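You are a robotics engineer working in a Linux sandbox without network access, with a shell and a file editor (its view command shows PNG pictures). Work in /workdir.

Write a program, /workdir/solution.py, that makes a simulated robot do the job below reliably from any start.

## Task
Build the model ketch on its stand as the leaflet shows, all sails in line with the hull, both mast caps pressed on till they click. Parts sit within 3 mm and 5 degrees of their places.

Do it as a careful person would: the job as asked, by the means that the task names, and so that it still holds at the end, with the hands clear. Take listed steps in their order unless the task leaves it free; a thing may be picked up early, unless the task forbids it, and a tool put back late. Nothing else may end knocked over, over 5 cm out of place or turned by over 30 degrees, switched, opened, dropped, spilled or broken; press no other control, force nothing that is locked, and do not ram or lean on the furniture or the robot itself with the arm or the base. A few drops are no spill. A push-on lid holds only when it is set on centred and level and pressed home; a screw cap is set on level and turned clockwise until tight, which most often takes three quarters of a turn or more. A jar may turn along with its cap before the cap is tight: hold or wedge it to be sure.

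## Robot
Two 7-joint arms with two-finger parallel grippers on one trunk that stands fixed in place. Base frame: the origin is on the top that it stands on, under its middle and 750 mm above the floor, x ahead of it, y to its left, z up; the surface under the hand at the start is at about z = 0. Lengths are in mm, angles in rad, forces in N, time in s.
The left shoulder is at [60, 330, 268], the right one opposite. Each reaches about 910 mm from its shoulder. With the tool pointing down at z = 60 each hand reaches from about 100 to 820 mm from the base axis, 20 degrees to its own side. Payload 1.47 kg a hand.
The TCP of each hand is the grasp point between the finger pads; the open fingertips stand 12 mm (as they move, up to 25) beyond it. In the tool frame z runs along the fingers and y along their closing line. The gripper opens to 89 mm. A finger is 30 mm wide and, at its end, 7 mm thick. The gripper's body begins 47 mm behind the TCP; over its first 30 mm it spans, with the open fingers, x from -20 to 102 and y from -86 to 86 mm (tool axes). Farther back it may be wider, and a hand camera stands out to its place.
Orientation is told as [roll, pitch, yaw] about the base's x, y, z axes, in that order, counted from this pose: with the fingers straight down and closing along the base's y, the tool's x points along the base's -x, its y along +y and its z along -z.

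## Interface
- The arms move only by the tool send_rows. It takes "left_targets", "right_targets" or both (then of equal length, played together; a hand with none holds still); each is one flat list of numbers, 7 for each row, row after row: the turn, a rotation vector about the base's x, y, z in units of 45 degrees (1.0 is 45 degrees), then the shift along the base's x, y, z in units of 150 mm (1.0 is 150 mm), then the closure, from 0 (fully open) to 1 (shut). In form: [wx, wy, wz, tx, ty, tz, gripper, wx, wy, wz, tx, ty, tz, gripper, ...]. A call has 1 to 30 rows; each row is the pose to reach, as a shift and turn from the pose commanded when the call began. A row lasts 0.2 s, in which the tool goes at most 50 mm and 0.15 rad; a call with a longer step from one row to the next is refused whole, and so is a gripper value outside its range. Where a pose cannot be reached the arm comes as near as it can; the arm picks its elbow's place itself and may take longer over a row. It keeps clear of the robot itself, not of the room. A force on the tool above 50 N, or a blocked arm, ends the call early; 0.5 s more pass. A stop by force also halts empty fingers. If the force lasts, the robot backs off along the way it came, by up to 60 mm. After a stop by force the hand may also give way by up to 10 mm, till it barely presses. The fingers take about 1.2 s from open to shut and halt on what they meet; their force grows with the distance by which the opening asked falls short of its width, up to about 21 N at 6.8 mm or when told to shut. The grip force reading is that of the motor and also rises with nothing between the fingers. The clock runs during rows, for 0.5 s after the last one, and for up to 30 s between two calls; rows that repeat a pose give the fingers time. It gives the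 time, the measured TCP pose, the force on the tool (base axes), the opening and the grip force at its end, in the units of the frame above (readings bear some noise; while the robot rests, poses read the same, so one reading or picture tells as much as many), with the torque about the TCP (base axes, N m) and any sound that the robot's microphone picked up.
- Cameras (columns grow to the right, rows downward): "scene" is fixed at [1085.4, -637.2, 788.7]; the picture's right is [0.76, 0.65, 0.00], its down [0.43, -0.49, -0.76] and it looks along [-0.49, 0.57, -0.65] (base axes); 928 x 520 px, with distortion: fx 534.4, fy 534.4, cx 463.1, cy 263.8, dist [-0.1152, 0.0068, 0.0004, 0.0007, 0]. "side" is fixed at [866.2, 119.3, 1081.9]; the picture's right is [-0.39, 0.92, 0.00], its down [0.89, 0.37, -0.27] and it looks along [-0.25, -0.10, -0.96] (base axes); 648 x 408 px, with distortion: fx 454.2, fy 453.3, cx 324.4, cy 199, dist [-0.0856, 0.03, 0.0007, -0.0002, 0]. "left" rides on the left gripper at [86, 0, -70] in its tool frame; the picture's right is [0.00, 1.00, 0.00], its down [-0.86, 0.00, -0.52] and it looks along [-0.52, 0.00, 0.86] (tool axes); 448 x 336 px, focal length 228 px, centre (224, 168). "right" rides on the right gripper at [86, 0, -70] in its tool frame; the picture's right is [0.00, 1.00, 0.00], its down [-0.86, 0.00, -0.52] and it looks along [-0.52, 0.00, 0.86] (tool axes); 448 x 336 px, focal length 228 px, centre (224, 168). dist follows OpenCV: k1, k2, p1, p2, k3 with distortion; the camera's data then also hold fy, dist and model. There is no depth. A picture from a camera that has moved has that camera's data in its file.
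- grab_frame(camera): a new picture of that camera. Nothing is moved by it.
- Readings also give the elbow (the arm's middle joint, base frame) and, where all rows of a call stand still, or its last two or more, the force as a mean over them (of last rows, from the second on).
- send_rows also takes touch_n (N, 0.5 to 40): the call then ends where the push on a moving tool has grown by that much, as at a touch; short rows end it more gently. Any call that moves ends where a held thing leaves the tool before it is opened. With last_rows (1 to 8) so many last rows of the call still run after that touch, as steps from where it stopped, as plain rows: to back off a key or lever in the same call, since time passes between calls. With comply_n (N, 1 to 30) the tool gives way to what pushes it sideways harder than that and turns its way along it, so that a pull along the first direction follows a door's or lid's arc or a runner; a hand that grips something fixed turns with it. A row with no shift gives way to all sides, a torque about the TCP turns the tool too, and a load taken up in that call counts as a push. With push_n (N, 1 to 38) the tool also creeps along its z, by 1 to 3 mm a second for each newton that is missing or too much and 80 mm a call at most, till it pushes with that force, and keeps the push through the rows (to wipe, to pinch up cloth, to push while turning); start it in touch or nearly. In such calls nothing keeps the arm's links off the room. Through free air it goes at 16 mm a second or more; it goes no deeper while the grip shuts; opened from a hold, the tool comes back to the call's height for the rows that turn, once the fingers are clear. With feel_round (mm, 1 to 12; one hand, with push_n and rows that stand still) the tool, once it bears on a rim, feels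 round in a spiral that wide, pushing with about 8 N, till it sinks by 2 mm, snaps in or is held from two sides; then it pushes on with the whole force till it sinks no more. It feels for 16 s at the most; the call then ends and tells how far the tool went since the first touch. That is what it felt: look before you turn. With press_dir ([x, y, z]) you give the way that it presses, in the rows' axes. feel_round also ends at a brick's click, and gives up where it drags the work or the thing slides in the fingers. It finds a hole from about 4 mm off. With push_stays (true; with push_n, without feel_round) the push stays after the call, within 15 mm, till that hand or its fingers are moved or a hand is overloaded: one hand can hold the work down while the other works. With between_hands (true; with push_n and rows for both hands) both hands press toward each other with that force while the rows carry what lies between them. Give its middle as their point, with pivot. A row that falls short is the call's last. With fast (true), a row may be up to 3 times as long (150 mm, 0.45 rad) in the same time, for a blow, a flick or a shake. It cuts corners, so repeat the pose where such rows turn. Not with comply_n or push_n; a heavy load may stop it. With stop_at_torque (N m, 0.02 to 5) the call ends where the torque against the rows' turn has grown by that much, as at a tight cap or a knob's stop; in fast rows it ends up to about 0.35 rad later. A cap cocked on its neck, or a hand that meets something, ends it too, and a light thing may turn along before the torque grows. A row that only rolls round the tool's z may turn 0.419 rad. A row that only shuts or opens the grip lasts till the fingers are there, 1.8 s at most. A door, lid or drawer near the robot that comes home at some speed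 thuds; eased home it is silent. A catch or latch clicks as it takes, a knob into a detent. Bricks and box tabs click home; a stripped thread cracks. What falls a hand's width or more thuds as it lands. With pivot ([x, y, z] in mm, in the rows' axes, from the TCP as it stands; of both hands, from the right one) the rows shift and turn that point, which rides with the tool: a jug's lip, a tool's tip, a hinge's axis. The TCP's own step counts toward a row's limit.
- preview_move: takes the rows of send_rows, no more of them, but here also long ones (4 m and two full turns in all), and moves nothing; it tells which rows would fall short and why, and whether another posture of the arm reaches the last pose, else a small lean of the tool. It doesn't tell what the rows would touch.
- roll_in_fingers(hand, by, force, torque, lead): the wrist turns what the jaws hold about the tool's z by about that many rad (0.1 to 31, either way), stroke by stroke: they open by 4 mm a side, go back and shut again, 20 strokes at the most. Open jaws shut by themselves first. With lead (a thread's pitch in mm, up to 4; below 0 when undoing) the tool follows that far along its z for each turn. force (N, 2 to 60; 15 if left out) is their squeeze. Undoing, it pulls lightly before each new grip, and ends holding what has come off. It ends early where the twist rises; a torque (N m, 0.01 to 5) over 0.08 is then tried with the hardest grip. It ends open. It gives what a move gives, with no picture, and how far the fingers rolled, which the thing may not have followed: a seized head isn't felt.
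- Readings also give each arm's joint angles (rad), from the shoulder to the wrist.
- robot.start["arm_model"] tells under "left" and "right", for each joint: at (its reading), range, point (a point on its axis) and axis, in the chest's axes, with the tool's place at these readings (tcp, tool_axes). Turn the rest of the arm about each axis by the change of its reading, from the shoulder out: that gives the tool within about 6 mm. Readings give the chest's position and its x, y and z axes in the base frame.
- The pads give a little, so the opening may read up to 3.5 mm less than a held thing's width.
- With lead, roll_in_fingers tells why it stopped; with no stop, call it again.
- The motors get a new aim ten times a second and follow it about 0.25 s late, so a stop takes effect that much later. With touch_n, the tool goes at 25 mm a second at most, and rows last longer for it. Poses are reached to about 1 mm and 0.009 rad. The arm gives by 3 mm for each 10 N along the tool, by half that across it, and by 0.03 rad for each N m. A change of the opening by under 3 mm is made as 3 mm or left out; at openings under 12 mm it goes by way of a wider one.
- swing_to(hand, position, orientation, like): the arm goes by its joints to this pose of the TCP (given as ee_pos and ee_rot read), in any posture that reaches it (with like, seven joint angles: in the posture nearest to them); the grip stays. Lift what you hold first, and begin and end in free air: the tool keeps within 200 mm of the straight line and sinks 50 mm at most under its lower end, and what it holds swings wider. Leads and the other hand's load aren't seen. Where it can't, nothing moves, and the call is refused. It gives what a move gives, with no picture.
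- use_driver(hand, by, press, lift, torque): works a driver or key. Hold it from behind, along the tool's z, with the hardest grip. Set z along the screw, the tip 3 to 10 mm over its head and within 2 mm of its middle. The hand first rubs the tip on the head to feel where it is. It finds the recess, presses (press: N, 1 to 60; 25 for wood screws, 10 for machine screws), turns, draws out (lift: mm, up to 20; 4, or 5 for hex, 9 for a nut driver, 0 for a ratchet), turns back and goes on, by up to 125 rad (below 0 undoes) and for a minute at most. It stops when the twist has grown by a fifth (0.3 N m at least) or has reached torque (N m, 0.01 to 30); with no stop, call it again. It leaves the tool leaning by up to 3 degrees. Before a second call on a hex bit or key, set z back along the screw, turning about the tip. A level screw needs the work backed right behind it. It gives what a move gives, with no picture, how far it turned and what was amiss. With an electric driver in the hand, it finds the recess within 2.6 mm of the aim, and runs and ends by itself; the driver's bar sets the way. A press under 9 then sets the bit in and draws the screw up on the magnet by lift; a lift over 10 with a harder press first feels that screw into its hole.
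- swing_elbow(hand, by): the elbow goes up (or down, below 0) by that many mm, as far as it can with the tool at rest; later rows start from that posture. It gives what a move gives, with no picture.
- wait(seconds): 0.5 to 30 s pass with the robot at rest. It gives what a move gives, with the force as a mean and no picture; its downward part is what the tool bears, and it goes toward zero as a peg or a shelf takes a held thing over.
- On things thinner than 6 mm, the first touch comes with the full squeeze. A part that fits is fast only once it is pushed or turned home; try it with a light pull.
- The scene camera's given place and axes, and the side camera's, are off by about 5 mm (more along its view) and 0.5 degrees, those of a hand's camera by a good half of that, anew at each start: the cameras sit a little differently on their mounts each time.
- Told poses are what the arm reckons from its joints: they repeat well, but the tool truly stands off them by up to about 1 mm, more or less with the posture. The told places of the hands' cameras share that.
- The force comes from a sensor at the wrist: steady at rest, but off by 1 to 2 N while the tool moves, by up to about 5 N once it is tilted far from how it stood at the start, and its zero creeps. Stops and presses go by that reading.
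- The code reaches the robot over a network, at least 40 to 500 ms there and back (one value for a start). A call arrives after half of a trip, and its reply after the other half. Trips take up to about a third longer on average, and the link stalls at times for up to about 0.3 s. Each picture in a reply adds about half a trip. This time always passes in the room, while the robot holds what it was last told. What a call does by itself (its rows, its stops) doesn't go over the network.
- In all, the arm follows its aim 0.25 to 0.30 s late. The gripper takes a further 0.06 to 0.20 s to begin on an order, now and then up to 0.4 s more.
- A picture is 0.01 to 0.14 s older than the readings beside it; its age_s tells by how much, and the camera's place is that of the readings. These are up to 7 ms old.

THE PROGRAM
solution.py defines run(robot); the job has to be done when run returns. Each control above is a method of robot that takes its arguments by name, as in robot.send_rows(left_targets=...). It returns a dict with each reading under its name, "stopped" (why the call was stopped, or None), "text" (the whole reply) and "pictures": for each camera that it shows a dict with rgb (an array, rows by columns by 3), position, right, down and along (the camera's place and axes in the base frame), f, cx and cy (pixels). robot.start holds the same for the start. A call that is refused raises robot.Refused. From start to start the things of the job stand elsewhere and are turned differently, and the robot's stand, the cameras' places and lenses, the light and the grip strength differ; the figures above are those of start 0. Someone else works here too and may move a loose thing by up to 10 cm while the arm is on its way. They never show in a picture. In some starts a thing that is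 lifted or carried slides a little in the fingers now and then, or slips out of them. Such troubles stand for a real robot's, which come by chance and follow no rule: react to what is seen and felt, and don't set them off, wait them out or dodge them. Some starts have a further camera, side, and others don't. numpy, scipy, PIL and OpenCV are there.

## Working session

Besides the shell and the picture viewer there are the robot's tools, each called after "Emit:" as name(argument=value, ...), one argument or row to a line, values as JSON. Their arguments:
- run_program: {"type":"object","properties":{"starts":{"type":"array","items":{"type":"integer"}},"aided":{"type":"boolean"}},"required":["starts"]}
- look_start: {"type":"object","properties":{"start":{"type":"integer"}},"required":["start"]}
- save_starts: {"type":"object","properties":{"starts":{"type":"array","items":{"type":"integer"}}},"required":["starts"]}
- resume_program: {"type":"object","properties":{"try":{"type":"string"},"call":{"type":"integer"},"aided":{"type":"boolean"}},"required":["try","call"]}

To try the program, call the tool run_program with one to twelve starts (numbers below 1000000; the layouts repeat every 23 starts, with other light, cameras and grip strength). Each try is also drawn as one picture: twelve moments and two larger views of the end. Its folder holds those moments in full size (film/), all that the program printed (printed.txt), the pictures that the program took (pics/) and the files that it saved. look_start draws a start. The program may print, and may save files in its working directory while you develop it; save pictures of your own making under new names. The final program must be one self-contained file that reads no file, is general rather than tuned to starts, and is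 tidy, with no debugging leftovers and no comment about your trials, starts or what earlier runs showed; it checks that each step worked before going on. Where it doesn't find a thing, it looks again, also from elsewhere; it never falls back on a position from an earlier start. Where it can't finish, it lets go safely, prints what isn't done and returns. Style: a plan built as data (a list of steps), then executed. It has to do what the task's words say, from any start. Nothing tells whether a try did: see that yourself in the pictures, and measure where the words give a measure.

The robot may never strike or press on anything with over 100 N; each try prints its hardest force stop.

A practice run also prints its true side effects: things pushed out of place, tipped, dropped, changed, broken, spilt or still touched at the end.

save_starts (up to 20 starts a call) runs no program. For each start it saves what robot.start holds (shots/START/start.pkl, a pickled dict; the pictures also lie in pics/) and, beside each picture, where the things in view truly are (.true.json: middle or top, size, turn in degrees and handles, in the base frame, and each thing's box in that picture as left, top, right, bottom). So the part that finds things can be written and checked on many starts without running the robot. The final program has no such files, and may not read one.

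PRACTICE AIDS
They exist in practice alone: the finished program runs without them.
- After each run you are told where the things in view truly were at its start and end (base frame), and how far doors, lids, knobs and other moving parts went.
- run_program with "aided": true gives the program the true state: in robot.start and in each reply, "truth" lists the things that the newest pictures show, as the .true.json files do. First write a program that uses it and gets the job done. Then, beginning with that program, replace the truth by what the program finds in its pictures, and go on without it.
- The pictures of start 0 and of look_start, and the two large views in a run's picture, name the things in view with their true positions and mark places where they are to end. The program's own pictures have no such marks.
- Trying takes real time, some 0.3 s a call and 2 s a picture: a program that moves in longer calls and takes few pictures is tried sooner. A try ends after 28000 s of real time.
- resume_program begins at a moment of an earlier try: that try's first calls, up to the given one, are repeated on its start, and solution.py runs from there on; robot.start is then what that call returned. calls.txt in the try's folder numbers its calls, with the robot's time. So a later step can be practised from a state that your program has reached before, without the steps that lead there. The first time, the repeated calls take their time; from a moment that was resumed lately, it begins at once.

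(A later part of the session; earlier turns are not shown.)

```bash
cd /workdir; cat dev/p5_arm.py dev/p6_plan.py
```

```text
# ---------------------------------------------------------------- the arms

UPPER_ARM, FOREARM, FOREARM_KINK, WRIST_OFFSET, HAND_LENGTH = 297.7, 351.3, np.radians(12.75), 76.0, 246.8
FULL_OPENING = 88.8
BACK_OFF = 60.0


class Setback(Exception):
    """Something did not go as planned; it may be worth another try."""


def dot(u, v):
    return (u * v).sum(-1, keepdims=True)


class Posture:
    """How an arm with its elbow up stands at tool poses (one, or an array of them)."""

    def __init__(self, shoulder, poses):
        axis = poses[..., :3, 2]
        self.shoulder = shoulder
        self.hub = poses[..., :3, 3] - HAND_LENGTH * axis
        forearm = unit(self.hub - shoulder) * (1, 1, 0)
        for _ in range(6):
            out = unit(forearm - axis * dot(forearm, axis))
            self.wrist = self.hub - WRIST_OFFSET * out
            ahead = unit(self.wrist - shoulder)
            span = dot(self.wrist - shoulder, ahead)
            up = unit(EZ - ahead * ahead[..., 2:])
            along = (UPPER_ARM ** 2 - FOREARM ** 2 + span ** 2) / (2 * span)
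            self.elbow = shoulder + ahead * along + up * np.sqrt((UPPER_ARM ** 2 - along ** 2).clip(0))
            chord = unit(self.wrist - self.elbow)
            forearm = chord * np.cos(FOREARM_KINK) + unit(chord * dot(up, chord) - up) * np.sin(FOREARM_KINK)
        self.span = span[..., 0]
        self.bend = np.degrees(np.arccos(dot(forearm, axis).clip(-1, 1)))[..., 0]
        x = poses[..., :3, 0]
        self.wind = np.degrees(np.arctan2(dot(np.cross(out, x), axis), dot(out, x)))[..., 0]
        self.axle = unit(np.cross(forearm, axis))
        self.roll = np.degrees(np.arccos(dot(self.axle, np.cross(up, ahead)).clip(-1, 1)))[..., 0]

    def possible(self, slack=0):
        return ((self.span < 640 + slack) & (self.span > 230 - slack) & (self.bend > 17 - slack) & (self.bend < 160 + slack)
                & (self.roll < 95 + slack))

    @property
    def strain(self):
        """A cost that grows toward the arm's limits, and is infinite beyond them."""
        cost = ((self.span - 590).clip(0) / 25) ** 2 + ((np.abs(self.wind) - 125).clip(0) / 20) ** 2
        cost += ((40 - self.bend).clip(0) / 15) ** 2 + (self.roll / 60) ** 2
        return np.where(self.possible() & (np.abs(self.wind) < 162), cost, np.inf)


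def closure_for(opening):
    return float(np.clip(1 - opening / FULL_OPENING, 0, 1))


class Arm:
    """One arm with its gripper and its camera."""

    def __init__(self, robot, side):
        self.robot, self.side = robot, side
        joint = robot.start["arm_model"][side]["point"][0]
        self.shoulder = np.asarray(robot.start["chest position"]) + joint
        self.offset = np.zeros(3)  # what its told places lack
        self.clicks = 0  # how many were heard while it moved
        self.read(robot.start)
        self.aim = self.pose  # the pose last commanded, from which rows count
        self.closure = closure_for(self.opening)
        self.mount = Body(inv(self.pose) @ camera_pose(robot.start["pictures"][side]))
        self.first_view = self.view(robot.start["pictures"][side])
        self.held = None
        self.source = None  # where the held part can go back to: a pose, the shift that takes it out, and its support there
        self.hold = None  # the held part's pose and a view of it, as last made sure of

    def read(self, reply):
        def reading(name):
            return np.asarray(reply[f"{self.side}_{name}"], float)

        self.pose = shift(*reading("ee_pos") + self.offset)
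        self.pose[:3, :3] = Rotation.from_euler("xyz", reading("ee_rot")).as_matrix()
        self.pose = self.pose @ TOOL_DOWN
        self.opening, self.force = float(reading("opening")), reading("ft_force")
        self.joints = reading("joint angles")
        self.wind = np.degrees(self.joints[6]) * (1 if self.side == "right" else -1)
        self.elbow, self.reply = reading("elbow"), reply
        self.clicks += any(sound in str(reply.get("heard")) for sound in ("click", "snap"))

    def send(self, poses, **options):
        """Plays up to 30 poses as rows. Tells why they were stopped, if they were."""
        rows = [[*rotvec(pose @ inv(self.aim)) * 4 / np.pi, *(pose - self.aim)[:3, 3] / 150, self.closure] for pose in poses]
        try:
            self.read(self.robot.send_rows(**{f"{self.side}_targets": np.ravel(rows).tolist()}, **options))
        except self.robot.Refused as refusal:
            raise Setback(f"a move was refused: {refusal}") from refusal
        astray = self.reply["stopped"] or max(gap(poses[-1], self.pose)) > 2.5
        self.aim = self.pose if astray else between(poses[-1], self.pose, 0.2)
        if self.held and ("left the tool" in (self.reply["stopped"] or "") or self.opening < 1):
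            raise Setback(f"the {self.let_loose().name} slipped out")
        return self.reply["stopped"]

    def let_loose(self):
        """Notes that the held part is on its own again, and gives it."""
        part, self.held = self.held, None
        part.pose, part.carrier = self.pose @ part.pose, None
        return part

    def play(self, poses, **options):
        for start in range(0, len(poses), 30):
            stopped = self.send(poses[start:start + 30], **options)
            if stopped:
                return stopped
        return None

    def follow(self, waypoints, step=40.0, **options):
        """Goes through poses on straight lines."""
        poses, last = [], self.aim
        for pose in waypoints:
            distance, degrees = gap(last, pose)
            count = int(max(distance / step, degrees / 7.5)) + 1
            poses += [between(last, pose, (k + 1) / count) for k in range(count)]
            last = pose
        return self.play(poses, **options)

    def travel(self, poses):
        """Plays a long way in pieces, and keeps the elbow up between them, since it tends to drift."""
        for start in range(0, len(poses), 8):
            sag = Posture(self.shoulder, self.pose).elbow[2] - self.elbow[2]
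            if sag > 6:
                with suppress(self.robot.Refused):
                    self.read(self.robot.swing_elbow(hand=self.side, by=sag + 20))
            stopped = self.follow(poses[start:start + 8])
            if stopped:
                return stopped
        return None

    def grip(self, opening):
        self.closure = closure_for(opening)
        self.send([self.aim])

    def back_off(self):
        """Draws the hand back along its fingers, as far as the arm can."""
        poses = stack(lambda back: self.aim @ shift(z=-back), np.linspace(15, BACK_OFF, 4))
        self.follow(list(itertools.takewhile(lambda pose: Posture(self.shoulder, pose).possible(8), poses)))

    def settle(self):
        self.send([self.aim] * 2)

    def view(self, picture):
        return View(picture, self.mount, self.pose, self.side, self.opening)

    def look(self):
        self.settle()
        return self.view(self.robot.grab_frame(camera=self.side)["pictures"][self.side])


# ---------------------------------------------------------------- planning

def ground(tray, points):
    """The height of the board or the table under points."""
    on_board = (np.abs(apply(inv(tray), points) - BOARD.middle)[..., :2] < BOARD.size[:2] / 2).all(-1)
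    return tray[2, 3] - BOARD_HEIGHT * ~on_board


@cache
def hand_corners(opening):
    return np.concatenate([PALM.corners] + [apply(pose, FINGER_BULK.corners) for pose in finger_poses(opening)])


class Room:
    """What stands in the way: the skins of bodies, the board, the table and the wall beside it."""

    def __init__(self, tray, bodies):
        self.tray = tray
        rim = apply(tray, np.concatenate([np.linspace(a, b, 280) for a, b in zip(BOARD.corners[4:], BOARD.corners[[5, 6, 7, 4]])]))
        points = np.concatenate([rim] + [apply(body.pose, body.shape.skin[0]) for body in bodies])
        self.points = points[np.argsort(points[:, 2])]
        self.tall = self.points[self.points[:, 2] > 60][::6]

    def near(self, corners):
        low, high = corners.min(0) - FAR, corners.max(0) + FAR
        points = self.points[np.searchsorted(self.points[:, 2], low[2]):]
        points = points[(points[:, 0] > low[0]) & (points[:, 0] < high[0])]
        return points[(points[:, 1] > low[1]) & (points[:, 1] < high[1]) & (points[:, 2] < high[2])]

    def bounds(self, corners):
        return min((corners[:, 2] - ground(self.tray, corners)).min(), WALL - (corners[:, 1] - self.tray[1, 3]).max())

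    def clearance(self, pose, shape):
        corners = apply(pose, shape.corners)
        return min(self.bounds(corners), shape.distance(apply(inv(pose), self.near(corners))))

    def hand_clearance(self, tool, opening):
        corners = apply(tool, hand_corners(opening))
        return min(self.bounds(corners), hand_distance(apply(inv(tool), self.near(corners)), opening))

    def arm_clearance(self, shoulder, tools):
        posture = Posture(shoulder, tools)
        links = ((np.broadcast_to(shoulder, posture.hub.shape), posture.elbow, 60), (posture.elbow, posture.wrist, 52),
                 (posture.wrist - 38 * posture.axle, posture.wrist + 38 * posture.axle, 42), (posture.wrist, posture.hub, 42))
        return min(self.line_clearance(a, b, radius) for starts, ends, radius in links for a, b in zip(starts, ends))

    def line_clearance(self, a, b, radius):
        """How near tall things come to a rod between two points."""
        points = self.tall[np.searchsorted(self.tall[:, 2], min(a[2], b[2]) - radius - FAR):] - a
        along = (points @ (b - a) / ((b - a) @ (b - a))).clip(0, 1)
        return np.linalg.norm(points - along[:, None] * (b - a), axis=1).min(initial=FAR + radius) - radius


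def hand_distance(points, opening):
    """How near points, given in the tool's frame, come to the hand. The palm is given a wider berth."""
    folded = points[np.abs(points[:, 0]) < 18 + FAR]
    folded[:, 1] = np.abs(folded[:, 1])
    least = FINGER_BULK.distance(folded - (0, opening / 2, finger_tip(opening)))
    return least if least < 0 else min(least, PALM.distance(points) - 2)


def leg(shoulder, start, end, wind):
    """Poses on a straight line, with the last joint turning evenly so that it never passes its stop."""
    winds = Posture(shoulder, np.array([start, end])).wind
    winds[0] += 360 * np.round((wind - winds[0]) / 360)
    lean = align(start[:3, 2], end[:3, 2])
    count = int(max(gap(start, end)[0] / 18, abs(winds[1] - winds[0]) / 3.5, gap(start, end)[1] / 3.5)) + 1
    shares = np.arange(1, count + 1) / count
    poses = np.array([turn(rotvec(lean) * s) @ start for s in shares])
    poses[:, :3, 3] = start[:3, 3] + (end[:3, 3] - start[:3, 3]) * shares[:, None]
    rolls = winds[0] + (winds[1] - winds[0]) * shares - Posture(shoulder, poses).wind
    return [pose @ turn(EZ, roll) for pose, roll in zip(poses, rolls)], winds[1]


class NoWay(Setback):
    """No free way leads to a pose."""


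def route(arm, goal, room):
    """A free way for the hand and what it holds, as a list of legs."""
    def clearance(pose):
        load = room.clearance(pose @ arm.held.pose, arm.held.shape) if arm.held else FAR
        return min(load, room.hand_clearance(pose, arm.opening))

    def raised(pose, height):
        pose = shift(z=max(0, height - pose[2, 3])) @ pose
        inward = unit((arm.shoulder - pose[:3, 3]) * (1, 1, 0))
        for _ in range(15):
            if Posture(arm.shoulder, pose).span < 632:
                break
            pose = shift(*10 * inward) @ pose
        return pose

    def detours():
        """Stops on the way, with the room to keep: straight up and over at first, then also backing out and round."""
        yield [], 15
        for margin, height in itertools.product((15, 9), range(int(min(arm.pose[2, 3], goal[2, 3])) + 40, 520, 40)):
            yield [raised(arm.pose, height), raised(goal, height)], margin
        dice = np.random.default_rng(0)
        for _ in range(200):
            height, aside = dice.uniform(200, 480), dice.normal(0, 60, (2, 3)) * (1, 1, 0)
            outs = [pose @ shift(z=-dice.choice((0, 40, 80))) for pose in (arm.pose, goal)]
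            yield [outs[0], *[raised(shift(*move) @ pose, height) for move, pose in zip(aside, outs)], outs[1]], 9

    ends = [(arm.pose, clearance(arm.pose)), (goal, max(1, clearance(goal)))]
    links = min(5, room.arm_clearance(arm.shoulder, np.array([arm.pose, goal]))) - 1
    for vias, margin in detours():
        legs, last, wind = [], arm.pose, arm.wind
        for stop in [*vias, goal]:
            if max(gap(last, stop)) > 0.01 or stop is goal:
                poses, wind = leg(arm.shoulder, last, stop, wind)
                legs.append(poses)
                last = stop
        poses = np.concatenate(legs)
        if not Posture(arm.shoulder, poses[2:]).possible(8).all() or room.arm_clearance(arm.shoulder, poses[::2]) < links:
            continue
        if all(clearance(pose) >= min(margin, *(c - 1 + 0.2 * max(0, gap(pose, end)[0] - 50) for end, c in ends)) for pose in poses):
            return legs
    raise NoWay("no free way")


def stack(function, values):
    return np.array([function(value) for value in values])


@cache
def likes_of(kind):
    """The turns that leave a part the same."""
    return stack(lambda k: turn(EZ, 360 * k / kind.symmetry), range(kind.symmetry))


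def mismatch(kind, a, b):
    """The degrees by which two poses of a part differ, apart from turns that leave it the same."""
    return angle(a[:3, 2], b[:3, 2]) if kind.symmetry == ROUND else min(gap(a, b @ like)[1] for like in likes_of(kind))


BITES = list(itertools.product((16, 12, 9, 7, 5.5, 4, 3, 2.3), (0, -5, 5, -10, 10, -12.5, 12.5)))  # how deep, and how far off the pads' middle


@cache
def grasps_of(kind):
    """Every way to hold a part: the tool's pose in the part's frame, the pinch and a cost."""
    found = []
    for pinch in kind.pinches:
        frame = shift(*pinch.point) @ align(EY, pinch.across) @ TOOL_DOWN
        for flip, lean, skew in itertools.product((0, 180), np.arange(-180, 180, 7.5), pinch.skews):
            turned = frame @ turn(EZ, flip) @ turn(EY, lean) @ turn(EX, skew)
            for bite, offset in BITES:
                depth = bite + pinch.width / 2 * abs(np.sin(np.radians(skew)))
                cost = pinch.cost + abs(skew) / 3 + (offset / 8) ** 2 + (max(0, 13 - bite) / 5) ** 2 + 3 * (abs(offset) > 10) + 3 * (bite < 3)
                found.append((turned @ shift(offset, 0, depth - finger_tip(pinch.width)), pinch, cost))
    poses, pinches, costs = zip(*found)
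    return np.array(poses), pinches, np.array(costs)


@cache
def skews_of(kind):
    """For each grasp of a part, the sine of the angle by which the jaws sit askew."""
    grasps, pinches, _ = grasps_of(kind)
    return np.linalg.norm(np.cross(grasps[:, :3, 1], [pinch.across for pinch in pinches]), axis=1).round(3)


@cache
def makeshifts_of(kind):
    return np.array([isinstance(pinch, Makeshift) for pinch in grasps_of(kind)[1]])


@cache
def fits_hand(kind, g):
    """Whether only the pads touch a part in one of its grasps, and nothing on the way there."""
    grasps, pinches, _ = grasps_of(kind)
    points = apply(inv(grasps[g]), kind.shape.skin[0])
    return all(hand_distance(points + back * EZ, pinches[g].width + 6 + 20 * skews_of(kind)[g]) >= 1 for back in (0, 30))


def turned_alike(poses, other):
    """Which poses are turned by less than about 22 degrees from another."""
    return (poses[:, :3, :3] * other[:3, :3]).sum((1, 2)) > 2.85


class Station:
    """One end of a transfer: what it costs an arm to hold a part at a pose, with each grasp and each like turn.

    travel: the shift that takes the part out of that place. spares: how much wider than the part the jaws may open, and the cost.
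    """

    def __init__(self, arm, room, part, pose, travel, spares):
        kind, shunned = part.kind, part.misses if spares is TAKING else ()
        self.arm, self.room, self.kind, self.pose, self.travel, self.spares = arm, room, kind, pose, travel, spares
        self.grasps, pinches, _ = grasps_of(kind)
        self.widths = widths = np.array([pinch.width for pinch in pinches])
        self.turns = likes_of(kind)
        if kind.symmetry == ROUND:
            self.turns = turn(EZ * np.arctan2(pose[2, 1], pose[2, 0])) @ self.turns
        self.costs = np.full((len(widths), len(self.turns)), np.inf)
        self.openings = {}
        tips = np.stack([np.c_[np.full(len(widths), x), y * widths / 2, finger_tip(widths)] for x in (-15.5, 15.5) for y in (-1, 1)], 1)
        for k, like in enumerate(self.turns):
            tools = pose @ like @ self.grasps
            tilt = np.degrees(np.arccos(-tools[:, 2, 2].clip(-1, 1)))
            good = np.flatnonzero(tilt < (93 if part.tumbled else 70))
            corners = tips[good] @ tools[good, :3, :3].transpose(0, 2, 1) + tools[good, None, :3, 3]
            height = (corners[..., 2] - ground(room.tray, corners)).min(1)
            good = good[(height >= 0.5) & ((tools[good, 2, :3] @ PALM.corners.T).min(1) + tools[good, 2, 3] > 0)]
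            drawn = tools[good]
            drawn[:, :3, 3] += travel
            strain = np.maximum(Posture(arm.shoulder, tools[good]).strain, Posture(arm.shoulder, drawn).strain)
            self.costs[good, k] = strain + (tilt[good] / 35) ** 2 + 5 * makeshifts_of(kind)[good] * (not part.tumbled)
            for other in shunned:
                self.costs[:, k] += 4 * turned_alike(tools, other)

    def examine(self, g, k):
        """Adds to a cost what it lacks for want of room. Tells whether that was still to do."""
        if (g, k) in self.openings:
            return False
        tool, width = self.pose @ self.turns[k] @ self.grasps[g], self.widths[g]
        backs = [tool @ shift(z=-back) for back in (0, 15, 35, BACK_OFF)]
        draws = [shift(*self.travel * s) @ tool for s in np.linspace(0, 1, int(np.linalg.norm(self.travel) / 20) + 2)[1:]]
        draws.append(shift(z=10) @ draws[-1])
        extra, room, self.openings[g, k] = np.inf, -np.inf, None
        for spare, cost in self.spares:
            opening, least = min(FULL_OPENING, max(14, width + spare)), FAR
            for pose, jaws in [(tool, width), *[(p, opening) for p in backs], *[(p, width) for p in draws]]:
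                least = min(least, self.room.hand_clearance(pose, jaws))
                if least < 0.5:
                    break
            room, cost = max(room, least), cost + (max(0, 6 - least) / 3.3) ** 2
            if least >= 0.5 and cost < extra:
                extra, self.openings[g, k] = cost, opening
        if extra < np.inf:
            poses = np.array(backs + draws)
            room = self.room.arm_clearance(self.arm.shoulder, poses)
            extra += ((FAR - room) / 15) ** 2 if room > 0 and Posture(self.arm.shoulder, poses).possible(3).all() else np.inf
            camera = draws[-1] @ self.arm.mount.pose
            extra += 2 * (self.room.line_clearance(camera[:3, 3], apply(camera, 70 * EZ), 12) < 0)
        self.costs[g, k] += extra
        alike = g - g % len(BITES) + np.arange(len(BITES))  # what stops one grasp also stops those close to it
        self.costs[alike[np.linalg.norm((self.grasps[alike] - self.grasps[g])[:, :3, 3], axis=1) < -room], k] = np.inf
        return True


WALL = 740.0
EASY, HARD, DESPERATE = 17, 45, 80  # the costs up to which a transfer is made at once, or at all, and a relay
TAKING, LEAVING = ((18, 0), (9, 1)), ((9, 0),)


@dataclass(eq=False)
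class Transfer:
    """How one arm takes a part from where it is to where it is to go."""
    arm: Arm
    pinch: Pinch
    grasp: np.ndarray  # the tool in the part's frame
    first: np.ndarray  # the like pose of the part that is taken as its own, from its present one
    last: np.ndarray  # the like pose that it is brought to, from the goal
    opening: float
    cost: float


def drawing(kind, pose, distance):
    """The shift that takes a part at a pose out of its seat."""
    return -pose[:3, :3] @ kind.way * distance


def plan_transfer(takes, leaves, limit):
    """The cheapest way to bring a part from one place to another, given as a station for each arm; None if all cost too much."""
    best = None
    for take, leave in zip(takes, leaves):
        grasps, pinches, costs = grasps_of(take.kind)
        totals = costs + take.costs.min(1) + leave.costs.min(1)
        while totals.min() < limit:
            g = totals.argmin()
            i, j = take.costs[g].argmin(), leave.costs[g].argmin()
            total = costs[g] + take.costs[g, i] + leave.costs[g, j]
            if total > totals[g]:
                totals[g] = total
            elif not fits_hand(take.kind, g):
                totals[g] = np.inf
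            elif not (take.examine(g, i) or leave.examine(g, j)):
                limit = total
                best = Transfer(take.arm, pinches[g], grasps[g], take.turns[i], leave.turns[j], take.openings[g, i], limit)
    return best


def choices(arm, kind, station, count):
    """The cheapest grasps that serve at a station, or in free air if there is none; no two of them alike."""
    grasps, pinches, costs = grasps_of(kind)
    extras, found = station.costs if station else np.zeros((len(costs), 1)), []
    totals = np.where(skews_of(kind) > 0, np.inf, costs + extras.min(1))
    while len(found) < count and totals.min() < HARD:
        g = totals.argmin()
        k = extras[g].argmin()
        if costs[g] + extras[g, k] > totals[g]:
            totals[g] = costs[g] + extras[g, k]
        elif not fits_hand(kind, g):
            totals[g] = np.inf
        elif not (station and station.examine(g, k)):
            opening, like = (station.openings[g, k], station.turns[k]) if station else (max(14, pinches[g].width + 9), np.eye(4))
            found.append(Transfer(arm, pinches[g], grasps[g], like, like, opening, totals[g]))
            totals[turned_alike(grasps, grasps[g]) & (np.linalg.norm((grasps - grasps[g])[:, :3, 3], axis=1) < 14)] = np.inf
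    return found


def hand_bodies(tool, opening):
    return [Body(tool, PALM)] + [Body(tool @ pose, FINGER_BULK) for pose in finger_poses(opening)]


def hands_apart(one, other):
    """Whether a hand can come to its grasp, or leave it, while another one holds the part."""
    points = np.concatenate([apply(inv(one.grasp) @ body.pose, body.shape.skin[0]) for body in hand_bodies(other.grasp, other.pinch.width)])
    return all(hand_distance(points + back * EZ, opening) > 6
               for back, opening in ((0, one.opening), (0, one.pinch.width), (20, one.opening), (45, one.opening)))


MEETINGS = np.array([shift(x, 0, z) @ turn(EZ, yaw) @ turn(EX, roll) @ turn(EY, pitch) for x, z, yaw, roll, pitch in
                     itertools.product((380, 460), (380, 450), (-20, 0, 20), (-20, 0, 20), range(0, 360, 15))])


def meeting_of(giver, taker, shape, room):
    """The pose of a part at which one hand best takes it from the other, and the cost; None if that cannot be done."""
    left, right = sorted((giver, taker), key=lambda hand: hand.arm.side)
    if angle(left.grasp[:3, 2], right.grasp[:3, 2]) < 60 or not (hands_apart(left, right) and hands_apart(right, left)):
        return None
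    poses = MEETINGS @ align((right.grasp - left.grasp)[:3, 2], EY) @ shift(*-(left.grasp + right.grasp)[:3, 3] / 2)
    costs = 0
    for hand in (left, right):
        tools = poses @ hand.grasp
        costs += np.maximum(*(Posture(hand.arm.shoulder, tools @ shift(z=-back)).strain for back in (0, BACK_OFF))) + 2 * (1 + tools[:, 2, 2])
    for k in np.argsort(costs)[:40]:
        tools = [poses[k] @ hand.grasp for hand in (left, right)]
        if costs[k] < 20 and min(room.clearance(poses[k], shape), *(room.hand_clearance(tool, FULL_OPENING) for tool in tools)) > 17:
            return poses[k], costs[k]
    return None


def plan_relay(takes, leaves, limit):
    """The cheapest way to pass a part from hand to hand, once or twice, on its way between two places.

    Gives each hand's transfer and the poses at which the hands meet; None if all ways cost too much.
    """
    kind, arms, best = takes[0].kind, [take.arm for take in takes], None
    meeting = cache(lambda giver, taker: meeting_of(giver, taker, kind.shape, takes[0].room))
    firsts, lasts = ([choices(end.arm, kind, end, count) for end in ends] for ends, count in ((takes, 8), (leaves, 25)))
    relays = [relay for a, b in ((0, 1), (1, 0)) for stages in ((firsts[a], lasts[b]), (firsts[a], choices(arms[b], kind, None, 100), lasts[a]))
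              for relay in itertools.product(*stages)]
    for cost, relay in sorted(((sum(hand.cost + 6 for hand in relay) - 6, relay) for relay in relays), key=first):
        if cost > limit - 4:
            break
        if all(meeting(*pair) for pair in zip(relay, relay[1:])):
            poses, costs = zip(*map(meeting, relay, relay[1:]))
            if cost + sum(costs) < limit:
                limit, best = cost + sum(costs), (relay, poses)
    return best


def viewpoints(arm, target, distance, earlier):
    """Tool poses that aim the camera at a point, with their costs; directions taken earlier are shunned."""
    aims = list(itertools.product(range(0, 360, 30), (-15, 0, 15, 30, 45), (1, 1.3, 1.7, 2.2)))
    poses = stack(lambda aim: turn(EZ, aim[0]) @ turn(EY, aim[1]) @ TOOL_DOWN, aims)
    cameras, scales = poses @ arm.mount.pose, np.array(aims)[:, 2]
    poses[:, :3, 3] = target - cameras[:, :3, 2] * distance * scales[:, None] - cameras[:, :3, 3]
    posture = Posture(arm.shoulder, poses)
    costs = posture.strain + 4 * (scales - 1) + np.abs(posture.wind - arm.wind) / 150 + 3 * (1 + cameras[:, 2, 2])
    costs += np.linalg.norm(poses[:, :3, 3] - arm.pose[:3, 3], axis=1) / 300
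    for eye in earlier:
        costs += 6 * (1 - np.degrees(np.arccos((cameras[:, :3, 2] @ unit(target - eye)).clip(-1, 1))) / 45).clip(0)
    return poses, costs
```

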